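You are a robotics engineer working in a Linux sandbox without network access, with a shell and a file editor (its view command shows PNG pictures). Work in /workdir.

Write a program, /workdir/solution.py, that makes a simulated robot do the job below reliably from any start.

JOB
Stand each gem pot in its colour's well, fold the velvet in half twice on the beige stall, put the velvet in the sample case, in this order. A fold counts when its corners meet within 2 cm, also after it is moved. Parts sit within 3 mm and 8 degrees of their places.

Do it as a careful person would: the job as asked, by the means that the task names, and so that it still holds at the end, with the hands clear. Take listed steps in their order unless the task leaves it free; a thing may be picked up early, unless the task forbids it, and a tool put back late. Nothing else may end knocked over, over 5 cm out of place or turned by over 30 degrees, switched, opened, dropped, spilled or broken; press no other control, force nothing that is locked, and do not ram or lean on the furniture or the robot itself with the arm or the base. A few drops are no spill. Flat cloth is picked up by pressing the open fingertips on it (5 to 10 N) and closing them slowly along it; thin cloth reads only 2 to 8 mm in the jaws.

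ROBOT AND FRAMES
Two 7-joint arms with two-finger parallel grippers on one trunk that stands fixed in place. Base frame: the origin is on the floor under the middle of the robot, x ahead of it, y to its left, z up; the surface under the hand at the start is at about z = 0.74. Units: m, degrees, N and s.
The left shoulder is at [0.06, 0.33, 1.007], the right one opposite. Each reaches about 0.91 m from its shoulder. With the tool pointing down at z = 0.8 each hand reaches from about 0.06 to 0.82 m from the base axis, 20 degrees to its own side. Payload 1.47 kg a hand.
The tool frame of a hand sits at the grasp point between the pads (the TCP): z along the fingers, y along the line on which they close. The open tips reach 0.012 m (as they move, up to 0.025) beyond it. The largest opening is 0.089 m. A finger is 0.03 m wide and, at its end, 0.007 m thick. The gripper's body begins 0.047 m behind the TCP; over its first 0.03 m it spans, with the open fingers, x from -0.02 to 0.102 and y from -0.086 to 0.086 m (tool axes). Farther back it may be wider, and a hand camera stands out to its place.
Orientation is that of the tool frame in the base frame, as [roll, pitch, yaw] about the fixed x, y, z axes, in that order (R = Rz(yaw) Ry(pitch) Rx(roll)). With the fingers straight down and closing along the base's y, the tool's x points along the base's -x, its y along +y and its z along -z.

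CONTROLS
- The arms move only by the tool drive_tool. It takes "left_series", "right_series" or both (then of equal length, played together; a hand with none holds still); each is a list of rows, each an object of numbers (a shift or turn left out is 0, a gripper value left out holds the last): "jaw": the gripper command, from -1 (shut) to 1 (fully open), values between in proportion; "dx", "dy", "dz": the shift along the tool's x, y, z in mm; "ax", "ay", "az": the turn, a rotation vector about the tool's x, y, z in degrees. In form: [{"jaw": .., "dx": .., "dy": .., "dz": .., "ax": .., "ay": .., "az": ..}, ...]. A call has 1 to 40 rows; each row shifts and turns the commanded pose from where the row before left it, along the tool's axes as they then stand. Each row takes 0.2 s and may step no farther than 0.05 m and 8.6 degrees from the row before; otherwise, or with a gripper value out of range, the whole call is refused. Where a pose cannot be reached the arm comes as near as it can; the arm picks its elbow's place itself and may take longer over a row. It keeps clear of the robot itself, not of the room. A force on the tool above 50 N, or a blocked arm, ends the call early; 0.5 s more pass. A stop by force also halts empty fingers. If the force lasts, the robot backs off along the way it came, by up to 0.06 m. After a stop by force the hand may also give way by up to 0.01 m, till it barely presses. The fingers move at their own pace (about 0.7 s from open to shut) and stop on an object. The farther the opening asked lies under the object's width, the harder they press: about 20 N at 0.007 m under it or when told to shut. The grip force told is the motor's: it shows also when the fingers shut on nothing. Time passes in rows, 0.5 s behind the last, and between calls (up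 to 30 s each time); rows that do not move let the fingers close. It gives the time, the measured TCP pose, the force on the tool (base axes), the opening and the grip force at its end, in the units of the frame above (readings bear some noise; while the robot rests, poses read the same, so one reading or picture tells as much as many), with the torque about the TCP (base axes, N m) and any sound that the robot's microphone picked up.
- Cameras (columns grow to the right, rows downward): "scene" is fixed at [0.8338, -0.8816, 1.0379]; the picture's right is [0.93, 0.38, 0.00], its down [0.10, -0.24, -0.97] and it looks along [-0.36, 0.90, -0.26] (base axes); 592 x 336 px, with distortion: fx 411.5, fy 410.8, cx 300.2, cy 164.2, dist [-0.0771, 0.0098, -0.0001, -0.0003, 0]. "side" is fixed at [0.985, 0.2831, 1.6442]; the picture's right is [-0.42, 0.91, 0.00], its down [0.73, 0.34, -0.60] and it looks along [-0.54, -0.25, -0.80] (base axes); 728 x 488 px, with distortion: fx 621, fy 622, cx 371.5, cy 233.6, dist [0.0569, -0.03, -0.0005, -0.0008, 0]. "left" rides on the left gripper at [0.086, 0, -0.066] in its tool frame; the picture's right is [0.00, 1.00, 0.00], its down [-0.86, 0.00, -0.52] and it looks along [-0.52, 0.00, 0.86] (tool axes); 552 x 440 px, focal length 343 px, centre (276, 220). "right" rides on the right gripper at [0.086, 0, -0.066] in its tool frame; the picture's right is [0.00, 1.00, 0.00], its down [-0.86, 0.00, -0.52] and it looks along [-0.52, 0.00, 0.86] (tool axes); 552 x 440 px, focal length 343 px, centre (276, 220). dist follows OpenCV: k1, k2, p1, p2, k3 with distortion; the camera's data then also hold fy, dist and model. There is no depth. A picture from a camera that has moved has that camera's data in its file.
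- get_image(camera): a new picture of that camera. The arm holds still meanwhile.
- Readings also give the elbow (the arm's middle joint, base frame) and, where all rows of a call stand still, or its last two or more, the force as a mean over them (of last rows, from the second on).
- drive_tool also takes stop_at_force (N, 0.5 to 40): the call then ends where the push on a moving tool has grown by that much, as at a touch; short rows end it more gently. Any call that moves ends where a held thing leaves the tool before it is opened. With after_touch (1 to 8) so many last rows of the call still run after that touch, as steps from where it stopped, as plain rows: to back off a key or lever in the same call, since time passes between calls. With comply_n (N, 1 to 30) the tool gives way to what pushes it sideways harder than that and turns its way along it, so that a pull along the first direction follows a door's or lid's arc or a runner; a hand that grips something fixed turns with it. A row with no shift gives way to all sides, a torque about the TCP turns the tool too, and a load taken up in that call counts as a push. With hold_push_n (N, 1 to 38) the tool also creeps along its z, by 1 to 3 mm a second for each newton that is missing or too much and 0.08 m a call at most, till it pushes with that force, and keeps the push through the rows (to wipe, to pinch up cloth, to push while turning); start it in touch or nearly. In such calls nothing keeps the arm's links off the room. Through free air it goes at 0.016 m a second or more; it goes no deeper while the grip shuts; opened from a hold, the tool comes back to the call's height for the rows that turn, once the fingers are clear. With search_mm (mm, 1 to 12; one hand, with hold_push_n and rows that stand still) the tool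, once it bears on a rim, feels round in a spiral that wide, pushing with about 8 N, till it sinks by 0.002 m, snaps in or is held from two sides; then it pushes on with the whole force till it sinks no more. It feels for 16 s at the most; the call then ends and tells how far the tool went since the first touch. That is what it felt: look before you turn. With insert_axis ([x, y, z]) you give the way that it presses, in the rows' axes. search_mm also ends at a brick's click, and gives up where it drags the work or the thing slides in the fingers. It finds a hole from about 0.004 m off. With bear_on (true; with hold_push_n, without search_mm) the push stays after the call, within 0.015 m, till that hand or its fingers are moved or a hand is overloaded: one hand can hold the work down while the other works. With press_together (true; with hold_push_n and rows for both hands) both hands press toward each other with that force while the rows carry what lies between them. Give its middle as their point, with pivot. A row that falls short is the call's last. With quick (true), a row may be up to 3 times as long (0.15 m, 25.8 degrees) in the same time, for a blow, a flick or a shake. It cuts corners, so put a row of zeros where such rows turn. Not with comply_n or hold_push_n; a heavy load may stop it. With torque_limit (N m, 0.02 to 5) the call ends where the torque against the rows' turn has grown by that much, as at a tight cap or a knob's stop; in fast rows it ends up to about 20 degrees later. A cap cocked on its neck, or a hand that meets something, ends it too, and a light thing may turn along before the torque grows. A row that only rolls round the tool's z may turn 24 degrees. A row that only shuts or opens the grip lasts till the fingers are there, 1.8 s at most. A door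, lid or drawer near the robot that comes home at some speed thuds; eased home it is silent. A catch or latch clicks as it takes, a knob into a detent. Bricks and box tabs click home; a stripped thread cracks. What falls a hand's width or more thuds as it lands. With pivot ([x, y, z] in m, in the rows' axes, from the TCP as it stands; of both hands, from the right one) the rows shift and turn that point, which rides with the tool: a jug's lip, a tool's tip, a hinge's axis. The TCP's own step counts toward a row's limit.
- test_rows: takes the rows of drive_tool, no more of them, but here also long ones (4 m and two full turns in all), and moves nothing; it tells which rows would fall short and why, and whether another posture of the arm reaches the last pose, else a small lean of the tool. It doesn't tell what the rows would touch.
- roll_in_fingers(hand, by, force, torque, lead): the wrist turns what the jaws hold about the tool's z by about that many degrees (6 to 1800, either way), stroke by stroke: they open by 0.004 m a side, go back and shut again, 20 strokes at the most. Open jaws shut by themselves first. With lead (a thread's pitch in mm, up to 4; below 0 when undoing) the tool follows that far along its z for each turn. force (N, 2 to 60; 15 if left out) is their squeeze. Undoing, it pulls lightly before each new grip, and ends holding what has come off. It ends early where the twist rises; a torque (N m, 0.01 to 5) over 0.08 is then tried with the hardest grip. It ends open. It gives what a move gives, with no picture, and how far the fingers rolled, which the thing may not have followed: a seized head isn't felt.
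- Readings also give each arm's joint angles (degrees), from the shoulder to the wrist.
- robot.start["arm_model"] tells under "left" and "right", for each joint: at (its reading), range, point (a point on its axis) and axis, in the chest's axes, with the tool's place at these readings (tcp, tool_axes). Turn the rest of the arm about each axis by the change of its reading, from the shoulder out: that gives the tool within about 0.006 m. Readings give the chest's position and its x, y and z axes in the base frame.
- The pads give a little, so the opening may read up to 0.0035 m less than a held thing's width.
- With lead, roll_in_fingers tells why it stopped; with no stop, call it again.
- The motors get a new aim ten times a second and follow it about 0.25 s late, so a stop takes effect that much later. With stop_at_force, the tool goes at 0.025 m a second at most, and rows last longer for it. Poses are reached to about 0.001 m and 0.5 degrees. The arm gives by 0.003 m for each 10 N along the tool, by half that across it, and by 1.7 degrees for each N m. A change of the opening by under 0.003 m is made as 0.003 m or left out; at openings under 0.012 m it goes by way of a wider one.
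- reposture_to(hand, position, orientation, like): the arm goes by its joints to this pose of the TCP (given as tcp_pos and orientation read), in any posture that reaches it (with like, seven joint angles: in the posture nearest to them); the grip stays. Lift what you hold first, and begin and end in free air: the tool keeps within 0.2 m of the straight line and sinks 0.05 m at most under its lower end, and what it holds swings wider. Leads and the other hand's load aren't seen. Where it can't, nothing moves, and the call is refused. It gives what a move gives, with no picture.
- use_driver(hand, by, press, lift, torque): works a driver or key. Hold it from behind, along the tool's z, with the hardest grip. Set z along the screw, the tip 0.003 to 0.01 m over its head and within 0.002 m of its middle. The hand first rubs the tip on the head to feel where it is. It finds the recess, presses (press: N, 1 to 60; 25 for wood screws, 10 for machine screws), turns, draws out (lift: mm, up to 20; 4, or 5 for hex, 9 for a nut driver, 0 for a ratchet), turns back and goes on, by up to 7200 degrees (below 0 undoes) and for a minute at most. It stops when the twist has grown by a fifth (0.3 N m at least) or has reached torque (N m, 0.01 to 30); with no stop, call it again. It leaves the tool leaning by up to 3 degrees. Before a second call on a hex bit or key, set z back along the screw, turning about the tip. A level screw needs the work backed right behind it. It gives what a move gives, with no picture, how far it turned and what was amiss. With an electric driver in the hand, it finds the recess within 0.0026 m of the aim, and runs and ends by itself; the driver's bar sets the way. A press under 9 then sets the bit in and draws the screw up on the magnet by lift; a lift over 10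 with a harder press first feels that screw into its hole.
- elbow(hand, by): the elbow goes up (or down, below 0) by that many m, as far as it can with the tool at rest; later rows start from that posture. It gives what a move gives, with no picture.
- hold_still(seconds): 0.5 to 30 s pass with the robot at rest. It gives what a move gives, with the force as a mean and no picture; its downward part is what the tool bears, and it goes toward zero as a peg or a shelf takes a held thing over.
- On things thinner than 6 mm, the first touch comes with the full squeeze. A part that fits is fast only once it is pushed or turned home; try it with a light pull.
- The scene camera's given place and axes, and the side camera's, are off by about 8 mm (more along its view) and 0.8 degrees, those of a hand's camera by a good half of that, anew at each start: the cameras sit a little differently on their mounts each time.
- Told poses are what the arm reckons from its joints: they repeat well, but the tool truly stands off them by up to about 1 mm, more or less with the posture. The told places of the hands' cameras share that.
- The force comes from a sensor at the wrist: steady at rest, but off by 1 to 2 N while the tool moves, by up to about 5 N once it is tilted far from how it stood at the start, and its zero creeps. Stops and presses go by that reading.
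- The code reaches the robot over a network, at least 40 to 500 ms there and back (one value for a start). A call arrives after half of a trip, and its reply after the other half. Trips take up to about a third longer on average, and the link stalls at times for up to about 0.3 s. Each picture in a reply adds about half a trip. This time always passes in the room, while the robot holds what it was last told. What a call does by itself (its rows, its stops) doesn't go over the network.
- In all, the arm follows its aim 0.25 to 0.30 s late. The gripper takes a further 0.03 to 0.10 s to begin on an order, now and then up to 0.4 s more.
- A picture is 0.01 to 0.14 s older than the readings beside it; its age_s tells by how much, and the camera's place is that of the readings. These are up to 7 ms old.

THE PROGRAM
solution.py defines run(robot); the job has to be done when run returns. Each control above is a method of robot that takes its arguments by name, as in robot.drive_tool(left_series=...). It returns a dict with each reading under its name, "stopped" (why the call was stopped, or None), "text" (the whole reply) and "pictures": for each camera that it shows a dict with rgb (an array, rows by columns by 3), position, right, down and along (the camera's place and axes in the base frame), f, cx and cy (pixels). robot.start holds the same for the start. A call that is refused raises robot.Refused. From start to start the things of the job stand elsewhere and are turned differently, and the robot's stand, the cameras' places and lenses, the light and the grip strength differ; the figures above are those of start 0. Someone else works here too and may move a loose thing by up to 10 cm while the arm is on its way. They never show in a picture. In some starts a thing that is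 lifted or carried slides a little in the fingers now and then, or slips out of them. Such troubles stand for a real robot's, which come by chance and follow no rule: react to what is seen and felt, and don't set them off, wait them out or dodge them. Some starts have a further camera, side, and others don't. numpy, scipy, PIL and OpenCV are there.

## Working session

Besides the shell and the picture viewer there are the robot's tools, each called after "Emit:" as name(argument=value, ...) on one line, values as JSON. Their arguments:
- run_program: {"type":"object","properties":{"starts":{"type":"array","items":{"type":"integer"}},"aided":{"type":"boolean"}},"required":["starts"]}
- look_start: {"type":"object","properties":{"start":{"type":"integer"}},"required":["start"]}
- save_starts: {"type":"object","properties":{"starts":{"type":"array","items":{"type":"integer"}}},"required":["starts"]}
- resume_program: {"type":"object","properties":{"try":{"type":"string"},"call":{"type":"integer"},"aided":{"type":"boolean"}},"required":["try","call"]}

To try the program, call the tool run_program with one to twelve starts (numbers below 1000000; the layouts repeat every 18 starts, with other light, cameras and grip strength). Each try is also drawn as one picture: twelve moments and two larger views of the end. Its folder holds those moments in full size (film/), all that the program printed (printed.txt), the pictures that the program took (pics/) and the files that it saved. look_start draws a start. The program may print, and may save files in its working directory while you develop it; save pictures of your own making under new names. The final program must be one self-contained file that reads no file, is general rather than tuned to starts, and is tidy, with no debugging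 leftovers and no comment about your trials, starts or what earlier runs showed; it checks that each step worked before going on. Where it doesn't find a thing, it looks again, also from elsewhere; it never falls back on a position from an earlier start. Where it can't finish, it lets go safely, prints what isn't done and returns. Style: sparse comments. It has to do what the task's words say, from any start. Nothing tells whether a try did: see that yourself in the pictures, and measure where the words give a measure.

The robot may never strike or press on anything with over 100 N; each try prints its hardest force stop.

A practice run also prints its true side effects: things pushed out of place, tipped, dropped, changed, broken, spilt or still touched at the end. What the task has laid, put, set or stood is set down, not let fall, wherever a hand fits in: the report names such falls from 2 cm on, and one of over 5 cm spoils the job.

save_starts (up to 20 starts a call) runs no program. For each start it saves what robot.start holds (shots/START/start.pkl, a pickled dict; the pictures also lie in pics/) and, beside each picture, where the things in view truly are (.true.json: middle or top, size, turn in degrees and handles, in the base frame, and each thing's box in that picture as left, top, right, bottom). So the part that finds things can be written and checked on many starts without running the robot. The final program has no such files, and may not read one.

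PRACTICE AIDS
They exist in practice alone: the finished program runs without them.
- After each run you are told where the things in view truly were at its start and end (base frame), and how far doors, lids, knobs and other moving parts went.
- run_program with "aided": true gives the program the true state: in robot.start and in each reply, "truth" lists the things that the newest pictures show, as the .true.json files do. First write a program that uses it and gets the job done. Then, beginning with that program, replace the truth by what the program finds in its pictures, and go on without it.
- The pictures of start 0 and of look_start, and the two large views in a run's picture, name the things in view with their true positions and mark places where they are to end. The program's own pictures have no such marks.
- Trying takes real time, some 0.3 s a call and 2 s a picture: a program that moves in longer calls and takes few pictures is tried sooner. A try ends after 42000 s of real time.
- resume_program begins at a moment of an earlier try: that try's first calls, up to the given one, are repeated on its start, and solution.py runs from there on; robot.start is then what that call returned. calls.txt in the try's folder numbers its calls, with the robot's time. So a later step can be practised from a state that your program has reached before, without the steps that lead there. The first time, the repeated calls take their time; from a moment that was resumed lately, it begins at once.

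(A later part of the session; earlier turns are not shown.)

```bash
cd /workdir && cat src/c_view.py src/d_find.py
```

```text
# ---------------------------------------------------------------- cameras

class Grid:
    """A level raster whose rows run along x and columns along y."""

    def __init__(self, middle, half, cell):
        self.cell = cell
        self.origin = np.asarray(middle[:2], float) - half
        self.shape = tuple(np.round(2 * np.broadcast_to(half, 2) / cell).astype(int) + 1)

    def place(self, index):
        return self.origin + np.asarray(index) * self.cell

    def index(self, p):
        return (np.asarray(p)[..., :2] - self.origin) / self.cell

    def points(self, z):
        xy = self.place(np.moveaxis(np.indices(self.shape), 0, -1))
        return np.dstack([xy, np.full(self.shape, z)])


class View:
    """A picture with its camera; mount is the camera's shift and turn in its own axes."""

    def __init__(self, picture, hand=None, width=OPEN, mount=np.zeros(6)):
        self.rgb = np.asarray(picture['rgb'], np.float32)
        self.hand, self.width, self.shades = hand, width, None
        self.f = np.array([picture['f'], picture.get('fy', picture['f'])])
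        self.centre = np.array([picture['cx'], picture['cy']]) - 0.5
        self.dist = picture.get('dist', np.zeros(5))
        axes = np.array([picture[k] for k in ('right', 'down', 'along')]).T
        self.told = np.array(picture['position'], float), Rot.from_matrix(axes)
        self.correct(mount)
        self.clear = self.past_fingers()

    def correct(self, mount):
        p, R = self.told
        self.eye = p + R.apply(mount[:3])
        self.axes = (R * Rot.from_rotvec(mount[3:])).as_matrix()

    def project(self, points):
        q = (np.asarray(points) - self.eye) @ self.axes
        xy = np.clip(q[..., :2] / np.maximum(q[..., 2:], 1e-3), -1.2, 1.2)
        r2 = np.minimum((xy ** 2).sum(-1, keepdims=True), 1.2)
        return xy * (1 + self.dist[0] * r2 + self.dist[1] * r2 ** 2) * self.f + self.centre

    def hit(self, pixels, z):
        xy = (np.asarray(pixels, float) - self.centre) / self.f
        ray = np.concatenate([xy, np.ones_like(xy[..., :1])], -1) @ self.axes.T
        return self.eye + ray * (z - self.eye[2]) / ray[..., 2:]

    def past_fingers(self):
        """The pixels that the hand's own fingers don't hide."""
        mask = np.ones(self.rgb.shape[:2], np.uint8)
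        if self.hand is None:
            return mask
        p, R = self.told
        w, end = self.width / 2, tip_length(self.width)
        for side in (1, -1):
            for out, z in ((0.008, (end, end - 0.03)), (0.016, (end - 0.018, end - 0.05)),
                           (0.03, (end - 0.036, end - 0.07)), (0.06, (end - 0.05, end - 0.07))):
                box = np.array(list(itertools.product((-0.017, 0.017), (side * w, side * (w + out)), z)))
                pixels = self.project(p + (R * CAM_AXES.inv()).apply(box - CAM_AT))
                cv2.fillConvexPoly(mask, cv2.convexHull(pixels.astype(np.int32)), 0)
        return cv2.erode(mask, np.ones((13, 13), np.uint8))

    def ignore(self, corners):
        cv2.fillConvexPoly(self.clear, cv2.convexHull(np.round(self.project(corners)).astype(np.int32)), 0)

    def sample(self, points, image=None):
        """The picture's values at a 2-D array of points, and which of them it shows."""
        uv = self.project(points).astype(np.float32)
        values = cv2.remap(self.rgb if image is None else image, uv, None, cv2.INTER_LINEAR,
                           borderMode=cv2.BORDER_REPLICATE)
        return values, cv2.remap(self.clear, uv, None, cv2.INTER_NEAREST) > 0


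def blur(image, sigma):
    return cv2.GaussianBlur(np.asarray(image, np.float32), (0, 0), sigma)


def tint(rgb):
    """Red and blue against green, as logarithms: the same in light and shade."""
    log = np.log(np.asarray(rgb, np.float32) + 8)
    return log[..., [0, 2]] - log[..., [1]]


def felt_tint(rgb, seen):
    t = tint(blur(rgb, 1.5))[seen]
    beige = t[(t[:, 0] > -0.06) & (t[:, 0] < 0.3) & (t[:, 1] < -0.03) & (t[:, 1] > -0.6)]
    return np.median(beige, 0) if len(beige) > 200 else np.array([0.12, -0.28])


def peak(score):
    i = np.array(np.unravel_index(np.argmax(score), score.shape))
    fine = i.astype(float)
    for k, step in enumerate(np.eye(2, dtype=int)):
        if 0 < i[k] < score.shape[k] - 1:
            a, b, c = score[tuple(i - step)], score[tuple(i)], score[tuple(i + step)]
            fine[k] += 0.5 * (a - c) / min(a - 2 * b + c, -1e-9)
    return fine, float(score[tuple(i)])


def felt_matches(views, grid, avoid, reach, half=14):
    """Pairs of pixels that show the same spot of the stall's mottled felt."""
    points = grid.points(TABLE)
    maps = []
    for view in views:
        rgb, seen = view.sample(points)
        seen &= np.linalg.norm(points - view.eye, axis=-1) < 1.7 * (view.eye[2] - TABLE)
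        seen &= np.linalg.norm(tint(blur(rgb, 1.5)) - felt_tint(rgb, seen), axis=-1) < 0.15
        seen &= ~avoid(points)
        grey = np.log(rgb.mean(-1) + 8)
        mottle = np.clip(blur(grey, 1) - blur(grey, 5), -0.08, 0.08) * seen
        maps.append((mottle, ndimage.minimum_filter(seen, 2 * half + 5)))
    rim = half + reach
    matches = []
    for a, b in itertools.combinations(range(len(views)), 2):
        both = maps[a][1] & maps[b][1]
        found = []
        for i, j in np.argwhere(both[rim:-rim:half, rim:-rim:half]) * half + rim:
            score = cv2.matchTemplate(maps[b][0][i - rim:i + rim + 1, j - rim:j + rim + 1],
                                      maps[a][0][i - half:i + half + 1, j - half:j + half + 1], cv2.TM_CCOEFF_NORMED)
            where, best = peak(score)
            if best > 0.65 and np.abs(where - reach).max() < reach:
                found.append([views[a].project(points[i, j]),
                              views[b].project(points[i, j] + at((where - reach) * grid.cell))])
        if len(found) >= 3:
            matches.append((views[a], views[b], np.array(found)))
    return matches


def fit_mounts(views, middle, avoid):
    """How each hand's camera really sits: all its views must agree on the felt."""
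    scale = np.tile([0.003] * 3 + [0.006] * 3, 2)
    x = np.zeros(12)

    def apply(x):
        mounts = dict(zip(HANDS, (x * scale).reshape(2, 6)))
        for view in views:
            view.correct(mounts[view.hand])
        return mounts

    def misfit(x):
        apply(x)
        parts = [(a.hit(uv[:, 0], TABLE) - b.hit(uv[:, 1], TABLE))[:, :2].ravel() / 0.001 for a, b, uv in matches]
        return np.concatenate([0.3 * x] + [np.arcsinh(r) / (1 + np.abs(r) / 30) * np.sqrt(20 / (len(r) + 20)) for r in parts])

    for reach in (20, 4):
        matches = felt_matches(views, Grid(middle, (0.39, 0.66), 0.0015), avoid, reach)
        x = least_squares(misfit, x).x
        mounts = apply(x)
    support = {h: sum(a.hand == b.hand == h for a, b, _ in matches) for h in HANDS}
    return mounts, support


# ---------------------------------------------------------------- finding things

COLOURS = ('red', 'yellow', 'green', 'blue', 'black')
POT_RADIUS, POT_HEIGHT, LID_HEIGHT = 0.015, 0.0335, 0.011
WELL_RADIUS, WELL_PITCH = 0.0158, 0.047
CASE_FLOOR, BLOCK_TOP, WALL_TOP = TABLE + 0.006, TABLE + 0.018, TABLE + 0.03


def ramp(x, zero, one):
    return np.clip((x - zero) / (one - zero), 0, 1)


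def shades(view):
    """For each material, how much each pixel looks like it, with the felt as white balance."""
    if view.shades is None:
        rgb, seen = blur(view.rgb, 0.7), view.clear > 0
        if view.hand is None:
            stall, seen = view.sample(Grid((0.55, 0), (0.15, 0.45), 0.005).points(TABLE))
        else:
            stall = rgb
        felt = felt_tint(stall, seen)
        bare = seen & (np.linalg.norm(tint(stall) - felt, axis=-1) < 0.1)
        level = np.median(stall.mean(-1)[bare]) if bare.sum() > 200 else 140
        r, b = np.moveaxis(tint(rgb) - felt, -1, 0)
        light = np.log((rgb.mean(-1) + 8) / (level + 8))
        s = {'red': ramp(r, 0.3, 0.55) * ramp(b, 0.45, 0.3) * ramp(b, -0.3, -0.15),
             'yellow': ramp(-b - 1.5 * r, 0.08, 0.26) * ramp(r, -0.1, 0),
             'green': ramp(r, -0.15, -0.35) * ramp(b, 0.2, 0.05),
             'blue': ramp(b, 0.3, 0.5) * ramp(r, 0.06, -0.03),
             'black': ramp(light, -0.25, -0.7) * ramp(np.abs(r + 0.03), 0.2, 0.12) * ramp(np.abs(b - 0.18), 0.28, 0.19),
             'white': ramp(light, -0.05, 0.15) * ramp(b, 0.06, 0.14) * ramp(np.abs(r + 0.06), 0.16, 0.1),
             'velvet': ramp(b, 0.2, 0.45) * ramp(r, -0.05, 0.03),
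             'felt': ramp(np.hypot(r, b), 0.16, 0.08) * ramp(light, -0.8, -0.5)}
        s['wood'] = ramp(r - 0.5 * b, 0.1, 0.2) * ramp(b, 0.02, -0.05) * (1 - s['yellow']) * (1 - s['red'])
        view.shades = {name: m.astype(np.float32) for name, m in s.items()}
    return view.shades


class Case:
    """The sample case; its own x runs from the middle well into the bay."""

    def __init__(self, middle, yaw):
        self.middle, self.yaw = at(middle), yaw

    def point(self, x, y, z=0.):
        return self.middle + spin(self.yaw).apply([x, y, z])

    def own(self, points):
        return (np.asarray(points) - self.middle) @ spin(self.yaw).as_matrix()

    def well(self, k):
        return self.point(0, (k - 2) * WELL_PITCH)

    def tag(self, k, x=0., y=0.):
        return self.point(x - 0.029, y + (k - 2) * WELL_PITCH, BLOCK_TOP)

    def bay(self):
        return self.point(0.143, 0)

    def clearance(self, points):
        out = np.abs(self.own(points)[..., :2] - (0.111, 0)) - (0.153, 0.121)
        return np.linalg.norm(np.maximum(out, 0), axis=-1) + np.minimum(out.max(-1), 0)

    def off_bay(self, points):
        """How far the points are from the bay's middle, along or across the case."""
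        return np.abs(self.own(points)[..., :2] - (0.143, 0)).max(-1)

    def height(self, points):
        parts = self.clearance(points) > 0, self.off_bay(points) < 0.113, self.own(points)[..., 0] < 0.03
        return np.select(parts, (TABLE, CASE_FLOOR, BLOCK_TOP), WALL_TOP)


def find_case(views):
    """A rough place: where a wooden block and three thin walls best explain the views."""
    grid = Grid((0.55, -0.1), (0.62, 0.72), 0.005)
    wood = []
    for z in (BLOCK_TOP, WALL_TOP - 0.006):
        samples = [view.sample(grid.points(z), shades(view)['wood']) for view in views]
        total = sum(m * seen for m, seen in samples) / np.maximum(sum(seen * 1. for _, seen in samples), 1)
        wood.append(blur(total, 1))
    felt = np.max([np.prod(view.sample(grid.points(CASE_FLOOR), shades(view)['felt']), 0) for view in views], 0)
    best = 0, None
    for yaw in range(-40, 41, 4):
        x, y, _ = np.moveaxis(Case((0, 0), yaw).own(Grid((0, 0), 0.31, grid.cell).points(0)), -1, 0)
        y, square = np.abs(y), np.maximum(np.abs(x - 0.143), np.abs(y))
        block = (x > -0.02) & (x < 0.028) & (y < 0.12)
        beside = (np.abs(x) < 0.04) & (np.abs(y - 0.16) < 0.02) | (np.abs(x - 0.06) < 0.015) & (y < 0.08)
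        walls = (x > 0.04) & (np.abs(square - 0.118) < 0.006)
        around = (x > 0.04) & (np.abs(np.abs(square - 0.118) - 0.04) < 0.01)
        inside = square < 0.07
        kernels = block / block.sum() - beside / beside.sum(), walls / walls.sum() - around / around.sum(), inside / inside.sum()
        parts = [cv2.filter2D(m.astype(np.float32), -1, k, borderType=cv2.BORDER_CONSTANT) for m, k in zip(wood + [felt], kernels)]
        where, score = peak(np.prod(np.maximum(parts, 0), 0))
        if score > best[0]:
            best = score, Case(grid.place(where), yaw)
    return best


def edge_contrast(view, inner, outer, shifts):
    """How unlike the colours on the two sides of an outline are, for each shift and outline point."""
    a, seen_a = view.sample(inner + shifts[:, None])
    b, seen_b = view.sample(outer + shifts[:, None])
    return np.linalg.norm(a - b, axis=-1), seen_a & seen_b


def fit_case(view, case, filled=(), reach=0.02):
    """The case's exact place, from the edges of its tags and empty wells; None if it isn't there."""
    edge, normal = [], []
    for k in range(5):
        y = (k - 2) * WELL_PITCH
        if k not in filled:
            normal += [toward(a) for a in range(0, 360, 15)]
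            edge += [(0, y, BLOCK_TOP) + WELL_RADIUS * toward(a) for a in range(0, 360, 15)]
        for s, t in itertools.product((1, -1), (-0.7, -0.25, 0.25, 0.7)):
            normal += [(s, 0, 0), (0, s, 0)]
            edge += [(-0.029 + 0.007 * s, y + 0.017 * t, BLOCK_TOP), (-0.029 + 0.007 * t, y + 0.017 * s, BLOCK_TOP)]
    edge, normal = np.array(edge), np.array(normal)
    for half, cell, turns in ((reach, 0.001, np.arange(-5, 5.1, 1)), (0.0015, 0.00025, np.arange(-0.8, 0.81, 0.2))):
        grid, best = Grid(case.middle, half, cell), None
        for yaw in case.yaw + turns:
            inner, outer = (spin(yaw).apply(edge + s * 0.0012 * normal) for s in (-1, 1))
            contrast, seen = edge_contrast(view, inner, outer, grid.points(0).reshape(-1, 3))
            total = (np.sqrt(contrast) * seen).sum(1) / (seen.sum(1) + 10)
            where, score = peak(total.reshape(grid.shape))
            if best is None or score > best[0]:
                k = np.argmax(total)
                best = score, Case(grid.place(where), yaw), contrast[k][seen[k]]
        _, case, contrast = best
    return case if len(contrast) >= 32 and np.mean(contrast > 15) > 0.8 else None


def read_tags(views, case):
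    """Which well each colour belongs in."""
    spots = np.array([[case.tag(k, y=y) for y in (-0.01, 0, 0.01)] for k in range(5)])
    votes = [sum(np.prod(view.sample(spots, shades(view)[c]), 0).mean(1) for view in views) for c in COLOURS]
    return dict(zip(COLOURS, linear_sum_assignment(np.array(votes), maximize=True)[1]))


def spot_lid(views, colour, grid, z, allowed):
    """The place that looks most like a lid of this colour: a patch of its size and no more."""
    points = grid.points(z)
    radius = np.linalg.norm(Grid((0, 0), 0.034, grid.cell).points(0), axis=-1)
    disc, ring = (radius < 0.015).astype(np.float32), (np.abs(radius - 0.029) < 0.004).astype(np.float32)
    total, count = np.zeros(grid.shape), np.zeros(grid.shape)
    for view in views:
        like, seen = view.sample(points, shades(view)[colour])
        ground = view.sample(points, sum(shades(view)[m] for m in ('felt', 'velvet', 'wood')))[0]
        whole = cv2.erode(seen.astype(np.uint8), disc.astype(np.uint8)) > 0
        score = cv2.filter2D(like, -1, disc / disc.sum() - 2 * ring / ring.sum())
        total += whole * np.maximum(score, 0) * ramp(cv2.filter2D(ground, -1, ring / ring.sum()), 0.1, 0.35)
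        count += whole
    where, score = peak(total / (count + 0.3) * allowed(points))
    return at(grid.place(where), z), score


def fit_lid(view, colour, top, reach=0.007):
    """The middle of an upright lid's top, by its outline, and the share of that outline found."""
    normal = np.array([toward(a) for a in range(0, 360, 8)])
    far = normal @ (top - view.eye) > 0
    rim = POT_RADIUS * normal - np.outer(~far, LID_HEIGHT * UP)
    grid = Grid(top, reach, 0.00035)
    shifts = grid.points(top[2]).reshape(-1, 3)
    contrast, seen = edge_contrast(view, rim - 0.0008 * normal, rim + 0.0008 * normal, shifts)
    inner, outer = (view.sample(rim + d * normal + shifts[:, None], shades(view)[colour])[0] for d in (-0.001, 0.002))
    step = np.maximum(inner - outer, 0) * seen
    total = (np.sqrt(contrast) * (step + 0.2 * seen) * np.where(far, 1, 0.5)).sum(1)
    k = np.argmax(total)
    return at(grid.place(peak(total.reshape(grid.shape))[0]), top[2]), float(np.mean((step[k] > 0.15) & (contrast[k] > 15)))


class Pot:
    """A pot's pose: the middle of its top, and its axis from foot to lid."""

    def __init__(self, top, axis=UP):
        self.top, self.axis = top, axis
        self.middle = top - POT_HEIGHT / 2 * axis
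        self.tilt = float(np.degrees(np.arccos(np.clip(axis[2], -1, 1))))


def spot_pot(views, colour, grid, allowed):
    """The point, at whatever height, where the views agree best on a lid, or else on an upturned foot."""
    radius = np.linalg.norm(Grid((0, 0), 0.036, grid.cell).points(0), axis=-1)
    disc, ring = radius < 0.011, np.abs(radius - 0.031) < 0.004
    best = 0, None
    for z, (shade, weight) in itertools.product(TABLE + np.arange(0.016, 0.07, 0.006), ((colour, 1), ('white', 0.28))):
        points = grid.points(z)
        likes = [weight * np.prod(view.sample(points, shades(view)[shade]), 0) for view in views]
        scores = np.sort([cv2.filter2D(like, -1, disc / disc.sum() - 1.5 * ring / ring.sum()) for like in likes], 0)
        where, score = peak(scores[:-1].mean(0) * allowed(points))
        if score > best[0]:
            best = score, at(grid.place(where), z)
    return best


def pot_edges(lids, axes, sight):
    """The edges that pots in these poses show: points, outward normals, lengths, and which bound the lid."""
    lids, axes = lids[:, None], axes[:, None]
    side = np.cross(axes, sight + 1e-6)
    slant = np.linalg.norm(side, axis=-1, keepdims=True)
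    side, facing = side / slant, (axes @ sight)[..., None]
    front, rising = np.cross(side, axes), np.cross(sight, side)
    angles = np.radians(np.arange(7.5, 180, 15))[:, None]
    c, s, top = np.cos(angles), np.sin(angles), LID_HEIGHT / 2
    parts = [(lids + z * axes + POT_RADIUS * (c * side + near * s * front),
              3.9 * (out * s * rising - out * near * facing * c * side), np.full(12, lid))
             for z, near, out, lid in ((top, -np.sign(facing), 1, True), (-top, 1, -1, True), (top - POT_HEIGHT, np.sign(facing), -1, False))]
    z = top - POT_HEIGHT * np.arange(0.5, 6)[:, None] / 6
    parts += [(lids + z * axes + out * POT_RADIUS * side, 5.6 * out * slant * side + 0 * z, z[:, 0] > -top) for out in (1, -1)]
    points, normals, of_lid = (np.hstack(part) for part in zip(*parts))
    lengths = np.linalg.norm(normals, axis=-1)
    return points, normals / lengths[..., None], lengths, of_lid


def pot_match(views, images, case, lids, axes, reach):
    """How well pots in these poses agree with the views, and the share of each lid's outline that is there."""
    total, found, length = 0, 0, 1
    for view, image in zip(views, images):
        points, normals, lengths, of_lid = pot_edges(lids, axes, unit(view.eye - lids[0]))
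        (inner, a), (outer, b) = (view.sample(points + s * reach * normals, image) for s in (-1, 1))
        step, lengths = inner - outer, lengths * (a & b & (points[..., 2] > case.height(points) - 0.004))
        contrast = np.tanh(np.linalg.norm(step[..., :3], axis=-1) / 50)
        total = total + (lengths * (contrast - 0.4 + np.where(of_lid, step[..., 3] - 0.3, -inner[..., 3]))).sum(1)
        found, length = found + (lengths * step[..., 3])[:, of_lid].sum(1), length + lengths[:, of_lid].sum(1)
    return total, found / length


def fit_pot(views, colour, case, near):
    """The pose of a pot that may stand or lie anyhow, and the share of its lid's outline that was found."""
    steps = np.array(list(itertools.product((0, -1, 1), repeat=5)))
    fits, images = [], [np.dstack([view.rgb, shades(view)[colour]]) for view in views]
    for axis in [UP, -UP] + [unit(toward(a) + z * UP) for z in (0.4, -0.4) for a in range(0, 360, 45)]:
        lid = near - (0.013 - 0.011 * axis[2]) * UP
        for size in (0.004, 0.004, 0.003, 0.002, 0.002, 0.001, 0.001, 0.0005):
            across = np.linalg.svd(axis[None])[2][1:]
            lids, axes = lid + size * steps[:, :3], axis + 50 * size * steps[:, 3:] @ across
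            axes /= np.linalg.norm(axes, axis=1, keepdims=True)
            score, share = pot_match(views, images, case, lids, axes, max(size, 0.0012))
            k = np.argmax(score)
            lid, axis = lids[k], axes[k]
        fits.append((score[k], Pot(lid + LID_HEIGHT / 2 * axis, axis), share[k]))
    return max(fits, key=lambda fit: fit[0])[1:]


def find_pot(views, colour, case, grid, allowed):
    tried = []
    for _ in range(4):
        score, p = spot_pot(views, colour, grid, lambda q: allowed(q) & np.all([np.linalg.norm(q - t, axis=-1) > 0.03 for t in tried], 0))
        if score < 0.12:
            break
        pot, share = fit_pot(views, colour, case, p)
        print('   cand', mm(p), round(score, 2), 'tilt', round(pot.tilt), 'share', round(share, 2))  #D
        if share > (0.15 if pot.tilt > 170 else 0.38):
            return pot
        tried.append(p)
    return None


class Outline:
    """The velvet as seen from above; its corners go round anticlockwise."""

    def __init__(self, mask, seen, grid):
        contour = max(cv2.findContours(mask.astype(np.uint8), cv2.RETR_EXTERNAL, cv2.CHAIN_APPROX_NONE)[0], key=cv2.contourArea)
        index = contour[:, 0, ::-1]
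        self.edge = np.c_[grid.place(index), np.zeros(len(index))]
        self.area = cv2.contourArea(contour) * grid.cell ** 2
        self.whole = np.mean(ndimage.minimum_filter(seen, 7, mode='constant')[tuple(index.T)]) > 0.97
        box = cv2.boxPoints(cv2.minAreaRect(index.astype(np.float32)))
        yaw = wrap(heading(box[1] - box[0]), 90)
        self.corners = np.array([self.edge[np.argmax(self.edge @ toward(yaw + a))] for a in (135, 225, 315, 45)])
        self.middle = self.corners.mean(0)
        sides = np.roll(self.corners, -1, 0) - self.corners
        self.sides = np.linalg.norm(sides, axis=1)
        self.yaw = heading(sum(spin(90 - 90 * k).apply(side) for k, side in enumerate(sides)))

    def side(self, way):
        """The two corners of the side that faces this way."""
        k = int(round((way - self.yaw) / 90 + 2)) % 4
        return self.corners[k], self.corners[(k + 1) % 4]

    def border(self, p, way):
        """Where a line through p, going this way, leaves the velvet."""
        along, across = ((self.edge - at(p)) @ toward(a) for a in (way, way + 90))
        near = np.abs(across) <= max(0.008, np.abs(across).min())
        outer = near & (along > along[near].max() - 0.015)
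        return at(p) + np.median(along[outer]) * toward(way)

    def shown(self, view):
        """Whether the view still shows the velvet on this outline."""
        inward = self.middle - self.edge
        inward *= 0.014 / np.linalg.norm(inward, axis=1, keepdims=True)
        like, seen = view.sample(self.edge + TABLE * UP + [inward, -inward], shades(view)['velvet'])
        steps = (like[0] - like[1])[seen.all(0)]
        return len(steps) > 20 and np.mean(steps > 0.3) > 0.7


def find_velvet(views, grid, z=TABLE + 0.0015):
    points = grid.points(z)
    total, weight = np.zeros(grid.shape), np.zeros(grid.shape)
    for view in views:
        like, seen = view.sample(points, shades(view)['velvet'])
        trust = seen * (0.3 / np.linalg.norm(points - view.eye, axis=-1)) ** 8
        total += trust * like
        weight += trust
    mask = ndimage.binary_opening(total > 0.5 * weight)
    if not mask.any():
        return None
    outline = Outline(mask, weight > 0, grid)
    return outline if outline.area > 0.006 else None


class Rim:
    """An edge of the stall: a point on it and the way that leads out over it."""

    def __init__(self, point, way):
        self.point, self.way, self.out = at(point), way, toward(way)

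    def beyond(self, p):
        return (np.asarray(p) - self.point) @ self.out

    def crossing(self, p, way):
        return at(p) - self.beyond(at(p)) / (toward(way) @ self.out) * toward(way)


def find_rim(view, way):
    """The stall's edge that faces about this way: where the felt's wooden border ends."""
    s = shades(view)
    points = Grid(view.eye, 0.4, 0.002).points(TABLE)
    step = np.ones(points.shape[:2], bool)
    for offset, image in ((-0.04, s['felt'] + s['velvet']), (-0.004, s['wood']), (0.004, 1 - s['wood'] - s['felt'] - s['velvet'])):
        like, seen = view.sample(points + offset * toward(way), image)
        step &= seen & (like > 0.5)
    points, on = points[step], []
    for angle in range(way - 12, way + 13):
        along = points @ toward(angle)
        counts, bins = np.histogram(along, np.arange(-1.2, 1.2, 0.004))
        on = max(on, points[np.abs(along - bins[np.argmax(counts)] - 0.002) < 0.008], key=len)
    if len(on) < 150:
        return None
    along = np.linalg.svd(on - on.mean(0), full_matrices=False)[2][0]
    return Rim(on.mean(0), way + wrap(heading(along) - 90 - way, 180))
```

```bash
cd /workdir && cat src/e_pots.py
```

```text
# ---------------------------------------------------------------- the stall

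class Stall:
    """What is known of the stall: found by looking round, and checked again before each use."""

    def __init__(self, rig):
        self.rig = rig
        first = [View(p, c if c in HANDS else None) for c, p in rig.robot.start['pictures'].items()]
        rig.park('left')
        self.case = self.seek_case(first)
        self.views = self.calibrate([view for view in first if view.hand])
        self.measure_case(self.views)
        self.wells = read_tags(self.views, self.case)
        self.near, self.end = self.seek_rims()
        print('rims', mm(self.spot(0, 0) - self.case.middle), round(self.near.way, 1), round(self.end.way, 1))  #D

    def spot(self, inward, along):
        """The place so far from the stall's near edge and from its left end."""
        return self.near.crossing(self.end.point, self.end.way + 90) - inward * self.near.out - along * self.end.out

    def within(self, points):
        """Whether the points lie on the free part of the stall."""
        return (np.abs(self.near.beyond(points) + 0.285) < 0.285) & (np.abs(self.end.beyond(points) + 0.6) < 0.6)

    def seek_rims(self):
        """The stall's near edge and its left end."""
        near = end = None
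        for x, y in ((0.02, 0.82), (0.08, 0.72), (-0.02, 0.92), (0.15, 0.85), (0, 0.6)):
            for view in self.rig.look('left', self.case.middle + (x, y, 0), 0, 20, 0.4):
                near, end = near or find_rim(view, 180), end or find_rim(view, 90)
            if near and end:
                self.rig.park('left')
                return near, end
        raise Trouble("the stall's edges were not found")

    def seek_case(self, views):
        for y in (-0.3, -0.1, -0.5, None):
            score, case = find_case(views)
            if score > 0.2:
                return case
            if y is not None:
                views = views + self.rig.look('right', (0.5, y), 0, 20, 0.45)
        raise Trouble('the sample case was not found')

    def calibrate(self, views):
        rig = self.rig
        targets = {'right': self.case.point(0.12, 0.2), 'left': self.case.point(0.12, 0.74)}
        sides = {'right': [(0, 20, 0.43), (75, 5, 0.32), (0, 0, 0.21), (-90, 15, 0.38)],
                 'left': [(-75, 5, 0.32), (0, 0, 0.21), (90, 15, 0.38)]}
        for attempt in range(3):
            for hand in HANDS:
                for side in sides[hand]:
                    views = views + rig.look(hand, targets[hand] + attempt * np.array([0.03, 0.04, 0]), *side)
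                if hand == 'left':
                    rig.park(hand)
            rig.mounts, support = fit_mounts(views, self.case.point(0.2, 0.3), lambda p: self.case.clearance(p) < 0.03)
            open('mounts.txt', 'w').write(repr({h: m.tolist() for h, m in rig.mounts.items()}))  #D
            if min(support.values()) >= 3:
                return views
        raise Trouble('the hand cameras could not be calibrated')

    def measure_case(self, views, filled=()):
        """Finds the case exactly, looking for it anew if it has been moved."""
        for attempt in range(3):
            for view in sorted(views, key=lambda v: np.linalg.norm(v.eye - self.case.point(0, 0, TABLE)))[:4]:
                case = fit_case(view, self.case, filled)
                if case and self.tags_in_row(view, case):
                    self.case = case
                    return
            wide = self.rig.look('right', self.case.point(0.08, 0), (0, -60, 40)[attempt], 15, 0.46)
            self.case = self.seek_case(wide)
            views = wide + self.rig.look('right', self.case.point(0, 0), -90, 12, 0.28)
        raise Trouble('the wells were not found')

    def watch_case(self):
        """Measures the filled case from its right, which leaves the way over it free."""
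        self.measure_case(self.rig.look('right', self.case.point(0.03, 0), 90, 60, 0.4), range(5))

    @staticmethod
    def tags_in_row(view, case):
        """Guards against a fit that is off by a whole well."""
        beside = np.array([[case.point(0.022, (k - 2) * WELL_PITCH, BLOCK_TOP) for k in (0, 4)]])
        felt, seen = view.sample(beside, shades(view)['felt'])
        return not (felt * seen > 0.6).any()


# ---------------------------------------------------------------- the pots

class Pots:
    HAND = 'right'
    AJAR = 0.046
    STANDING, SEATED = TABLE + POT_HEIGHT, CASE_FLOOR + POT_HEIGHT
    CARRIED = SEATED + POT_HEIGHT + 0.008

    def __init__(self, stall):
        self.stall, self.rig = stall, stall.rig
        self.loose, self.done = {}, set()
        self.survey(stall.views)

    def filled(self):
        return [self.stall.wells[colour] for colour in self.done]

    def seat(self, colour):
        return at(self.stall.case.well(self.stall.wells[colour]), self.SEATED)

    def survey(self, views):
        """Notes the pots that these views show standing on the felt."""
        case = self.stall.case
        for colour in set(COLOURS) - self.done:
            p, score = spot_lid(views, colour, Grid(case.point(0.2, 0.25), (0.28, 0.5), 0.002), self.STANDING - LID_HEIGHT / 2,
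                                lambda p: (case.clearance(p) > 0.008) & self.stall.within(p))
            if score > 0.25:
                self.loose[colour] = Pot(at(p, self.STANDING))

    def ground(self, points, colour):
        """The height of what stands under these points, this pot aside."""
        z = self.stall.case.height(points)
        for pot in [Pot(self.seat(c)) for c in self.done] + [pot for c, pot in self.loose.items() if c != colour]:
            over = np.linalg.norm((points - pot.middle)[..., :2], axis=-1) < POT_RADIUS + 0.007 * (pot.tilt > 0)
            z = np.maximum(z, over * (pot.middle[2] + POT_HEIGHT / 2))
        return z

    def settled(self, pot, colour):
        """A pot that nearly stands or nearly lies does so exactly, on whatever is under it."""
        floors = self.ground(pot.middle + Grid((0, 0), 0.006, 0.003).points(0).reshape(-1, 3), colour)
        for tilt, axis, height in ((0, UP, POT_HEIGHT / 2), (90, toward(heading(pot.axis)), POT_RADIUS), (180, -UP, POT_HEIGHT / 2)):
            middle = pot.top - LID_HEIGHT / 2 * pot.axis - (POT_HEIGHT - LID_HEIGHT) / 2 * axis
            z = min(floors + height, key=lambda z: abs(z - middle[2]))
            if abs(pot.tilt - tilt) < 18:
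                return Pot(at(middle, z if abs(z - middle[2]) < 0.005 else middle[2]) + POT_HEIGHT / 2 * axis, axis)
        return pot

    def in_well(self, colour, views):
        """Whether two views show the lid just where it belongs; the tag of its colour is masked in them."""
        seat, k = self.seat(colour), self.stall.wells[colour]
        for view in views:
            view.ignore([self.stall.case.tag(k, x, y) for x in (-0.009, 0.009) for y in (-0.019, 0.019)])
        fits = [fit_lid(view, colour, seat) for view in views]
        if max(f for _, f in fits) > 0.3: print('  in well', colour, [(mm(gap(top, seat), 1), round(found, 2)) for top, found in fits])  #D
        return sum(found > 0.4 and gap(top, seat) < 0.0035 for top, found in fits) >= 2

    def seek(self, colour, near):
        """Looks for a pot that was moved or has fallen: near this place first, then all over the stall."""
        stall = self.stall
        places = [stall.case.point(x, y) for y in (0, 0.2, -0.18, 0.4, 0.6) for x in (0.2, 0.02, 0.38)]
        for target in [near] + sorted(places, key=lambda p: gap(p, near)):
            for _ in range(3):
                views = self.rig.look_round(self.HAND, target, 0.27)
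                if self.in_well(colour, views):
                    self.loose[colour] = Pot(self.seat(colour))
                    return
                pot = len(views) > 1 and find_pot(views, colour, stall.case, Grid(target, 0.24, 0.003),
                                                  lambda p: stall.within(p) & (p[..., 2] > self.ground(p, colour) + 0.003))
                if not pot:
                    break
                pot_error(self.rig, colour, pot, self.settled(pot, colour), 0)  #D
                if gap(pot.middle, target) < 0.06:
                    self.survey(views)
                    self.loose[colour] = self.settled(pot, colour)
                    return
                target = pot.middle
        raise Trouble(f'the {colour} pot was not found')

    @staticmethod
    def holding(top, yaw, lean):
        """The pose in which the fingers hold the lid of an upright pot."""
        R, a = pointing(yaw, lean), np.radians(lean)
        beyond = (0.012 - 0.015 * np.sin(a)) / np.cos(a)
        return by_tips(top - 0.006 * UP + R.apply([0, 0, beyond]), R, 2 * POT_RADIUS), R

    def room(self, colour, p, R):
        """How far the opened fingers of a hand in this pose stay from the other pots and the case."""
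        tips = p + R.apply([0, 0, tip_length(self.AJAR)])
        for margin in (0.012, 0.008, 0.004, 0.001, -0.003):
            across = np.linspace(POT_RADIUS + 0.003, self.AJAR / 2 + 0.008 + margin, 6)
            along = np.linspace(-1, 1, 9) * (0.015 + margin)
            points = tips + R.apply(list(itertools.product(along, np.r_[across, -across], (0, -0.02))))
            if (np.maximum(points[:, 2], tips[2] - 0.004) > self.ground(points, colour)).all():
                return margin
        return -0.01

    def plan(self, colour):
        """The yaw and lean to take a pot with: as upright as its distance allows, and clear of its neighbours."""
        top = self.loose[colour].top
        options = [(lean + 0.08 * abs(yaw + 90) - 3000 * self.room(colour, *self.holding(top, yaw, lean)), yaw, lean)
                   for lean in (0, 12, 24, 36, 45) for yaw in range(-135, 106, 15)]
        for _, yaw, lean in sorted(options):
            if all(self.rig.reaches(self.HAND, *self.holding(top + z * UP, yaw, lean)) for z in (0, 0.1)):
                return yaw, lean
        raise Trouble(f'the {colour} pot is out of reach')

    def has_pot(self):
        return 0.024 < self.rig.width(self.HAND) < 0.037

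    def clasp(self, on):
        """Comes down round a pot and closes on it; lets go and rises if that fails."""
        rig, hand = self.rig, self.HAND
        rig.move(hand, *[(on[0] + 0.028 * UP, on[1], self.AJAR)] * 2)
        rig.move(hand, on, step=0.005, stop_at_force=8)
        if rig.pose(hand)[0][2] < on[0][2] + 0.003:
            rig.trim({hand: on})
            rig.move(hand, *[(*rig.aim[hand], w) for w in (0.038, 0.031, 0.02, 0.02)])
            if self.has_pot():
                return True
        rig.grip([hand], self.AJAR)
        rig.rise(hand)
        return False

    def pick(self, colour):
        """Takes an upright pot; gives the yaw, the lean and what the hand is off by, or None."""
        rig, hand, planned = self.rig, self.HAND, self.loose[colour].top
        yaw, lean = self.plan(colour)
        if not rig.travel(hand, *self.holding(planned + 0.055 * UP, yaw, lean), 0.07):
            raise Trouble(f'the hand cannot get to the {colour} pot')
        top, found = fit_lid(rig.picture(hand), colour, planned)
        print(colour, yaw, lean, 'lid', mm(top - true_pot(rig, colour), 1)[:2], round(found, 2), 'moved', mm(gap(top, planned)))  #D
        on = self.holding(top, yaw, lean)
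        if found > 0.6 and self.clasp(on):
            return yaw, lean, rig.pose(hand)[0] - on[0]
        return None

    def insert(self, colour, yaw, lean, offset):
        """Carries the pot by way of the bay, clear of the other wells, and lets it down into its own."""
        rig, hand, stall = self.rig, self.HAND, self.stall
        start, k = self.loose[colour].top, stall.wells[colour]
        turns = sorted((-90, 90), key=lambda a: abs(a - yaw)) + [-120, 120, -60, 60]
        yaws = [stall.case.yaw + a for a in turns]
        end = next((a for a in yaws if rig.reaches(hand, *self.holding(self.seat(colour), a, lean))), yaws[0])

        def over_well(z, back=0.):
            top = at(stall.case.well(k), z) + spin(end - yaw).apply(offset) - back * toward(end)
            return self.holding(top, end, lean)

        in_hand(rig, colour, 'gripped')  #D
        high = max(self.CARRIED, start[2] + 0.012)
        way = [stall.case.point(*np.clip(stall.case.own(p)[:2], (0.06, -0.085), (0.22, 0.085)), self.CARRIED)
               for p in (start, stall.case.well(k) - 0.02 * toward(end))]
        rig.move(hand, self.holding(at(start, high), yaw, lean), *[self.holding(p, end, lean) for p in way],
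                 *[over_well(self.CARRIED, 0.02)] * 2, step=0.025)
        in_hand(rig, colour, 'carried')  #D
        if not self.has_pot():
            return False
        hidden = [j for j in range(5) if (stall.case.well(j) - stall.case.well(k)) @ toward(end) < -0.01]
        case = fit_case(rig.picture(hand), stall.case, self.filled() + hidden, reach=0.008)
        print('   case', case and (mm(case.well(k) - true_well(rig, k), 1)[:2], round(case.yaw, 1)), 'was', mm(stall.case.well(k) - true_well(rig, k), 1)[:2])  #D
        if case:
            stall.case = case
        else:
            stall.measure_case(rig.look(hand, stall.case.middle, -90, 12, 0.28), self.filled())
            if not rig.travel(hand, *over_well(self.CARRIED)) and self.has_pot():
                raise Trouble('the wells are out of reach')
        rim = BLOCK_TOP + POT_HEIGHT
        if rig.move(hand, over_well(self.CARRIED), over_well(rim + 0.007), step=0.01) or not self.has_pot():
            return False
        rig.trim({hand: over_well(rim + 0.007)})
        print('   pot-well', mm(true_pot(rig, colour) - true_well(rig, k), 1)[:2], end=' ')  #D
        rig.move(hand, over_well(self.SEATED - 0.006), step=0.002, stop_at_force=4)
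        print('depth', mm(rig.pose(hand)[0][2] - over_well(self.SEATED)[0][2], 1), rig.state[hand + '_wrist_force'])  #D
        if self.has_pot() and rig.pose(hand)[0][2] > over_well(self.SEATED + 0.004)[0][2]:
            down = rig.aim[hand][1].inv().apply(-UP).tolist()
            rig.drive({hand: [rig.row()] * 6}, hold_push_n=8, search_mm=4, insert_axis=down)
            print('   searched', mm(rig.pose(hand)[0] - over_well(self.SEATED)[0], 1))  #D
        return self.has_pot() and rig.pose(hand)[0][2] < over_well(self.SEATED + 0.006)[0][2]

    def righting(self, colour):
        """The poses that take a toppled pot and set it down in the bay: upright, or else lying handily."""
        pot, arm, options = self.loose[colour], self.rig.arms[self.HAND], []

        def pose(p, R):
            return by_tips(p + R.apply([0, 0, 0.006]), R, 2 * POT_RADIUS), R

        headings = range(-180, 180, 30) if pot.tilt == 180 else [heading(pot.axis)]
        grips = [(turn, lean, 0.004 * pot.axis * (pot.tilt < 120)) for turn in (0, 180) for lean in (-20, -10, 0, 15, 30, 45)]
        grips += [(turn, lean, up * UP) for turn in (90, -90) for lean, up in ((0, 0), (-20, 0), (20, 0), (40, 0), (0, 0.0165))]
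        for along, (turn, lean, shift) in itertools.product(headings, grips):
            on = pose(pot.middle + shift, pointing(along + turn, lean))
            cramped = 2000 * shift[2] - 15000 * min(self.room(colour, *on), 0.004)
            for tilt in (0, 10, 20, 90, 100, 110):
                R = Rot.from_rotvec((tilt - pot.tilt) * toward(along + 90), degrees=True) * on[1]
                x, y, z = R.as_matrix()[2]
                if abs(y) < 0.1 and -21 < heading((-z, x)) < 61:
                    options.append((cramped + tilt + 0.1 * abs(lean) + 0.01 * abs(wrap(along + turn)), on, spin(-along) * R, tilt))
        for _, on, R, tilt in sorted(options, key=lambda option: option[0]):
            for way in (-90, 90, -45, 45):
                off = pose(at(self.stall.case.bay(), CASE_FLOOR + (0.016 if tilt > 45 else 0.023)), spin(way) * R)
                joints = [arm.solve(p + z * UP, S) for z in (0, 0.1) for p, S in (on, off)]
                if all(q is not None and abs(q[6]) < 160 for q in joints) and abs(joints[0][6] - joints[1][6]) < 200:
                    print('  righting', round(pot.tilt), '->', tilt, way, mm(self.room(colour, *on)), np.round(on[1].as_matrix()[2], 2))  #D
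                    return on, ((on[0] + off[0]) / 2, Rot.from_matrix(arm.forward(np.radians(joints[0] + joints[1]) / 2)[1])), off
        raise Trouble(f'the {colour} pot lies out of reach')

    def stand_up(self, colour):
        rig, hand = self.rig, self.HAND
        on, halfway, off = self.righting(colour)
        if not rig.travel(hand, on[0] + 0.06 * UP, on[1], self.AJAR):
            raise Trouble(f'the hand cannot get to the {colour} pot')
        if self.clasp(on):
            rig.move(hand, *[(at(p, self.CARRIED + 0.01), R) for p, R in (on, halfway, off, off)], step=0.025)
            in_hand(rig, colour, 'turned')  #D
            if self.has_pot() and gap(rig.pose(hand)[0], off[0]) > 0.006:
                rig.travel(hand, off[0] + 0.04 * UP, off[1])
            rig.set_down(hand)

    def stow(self, colour):
        rig, hand = self.rig, self.HAND
        for _ in range(12):
            pot, seated = self.loose[colour], False
            if pot.tilt:
                self.stand_up(colour)
            elif np.linalg.norm(pot.top - self.seat(colour)) < 0.005:
                seated = True
            elif grasp := self.pick(colour):
                seated = self.insert(colour, *grasp)
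                rig.grip([hand], 0.042)
            rig.rise(hand)
            if seated:
                del self.loose[colour]
                return
            self.seek(colour, rig.pose(hand)[0])
        raise Trouble(f'the {colour} pot could not be stood in its well')

    def seated(self):
        """The pots that are seen in their wells."""
        self.stall.measure_case(self.rig.look(self.HAND, self.stall.case.middle, -90, 12, 0.28), range(5))
        views = self.rig.look_round(self.HAND, self.stall.case.middle, 0.28)
        return {colour for colour in COLOURS if self.in_well(colour, views)}

    def handiness(self, colour):
        top = self.loose[colour].top
        return max(self.room(colour, *self.holding(top, yaw, 0)) for yaw in range(0, 180, 15)), -self.stall.case.own(top)[1]

    def run(self):
        for _ in range(3):
            todo = [c for c in COLOURS if c not in self.done]
            for colour in todo:
                if colour not in self.loose:
                    self.seek(colour, self.seat(colour))
            while todo:
                colour = max(todo, key=self.handiness)
                self.stow(colour)
                self.done.add(colour)
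                todo.remove(colour)
            self.done = self.seated()
            if len(self.done) == len(COLOURS):
                return
        raise Trouble('not every pot is seen in its well')
```

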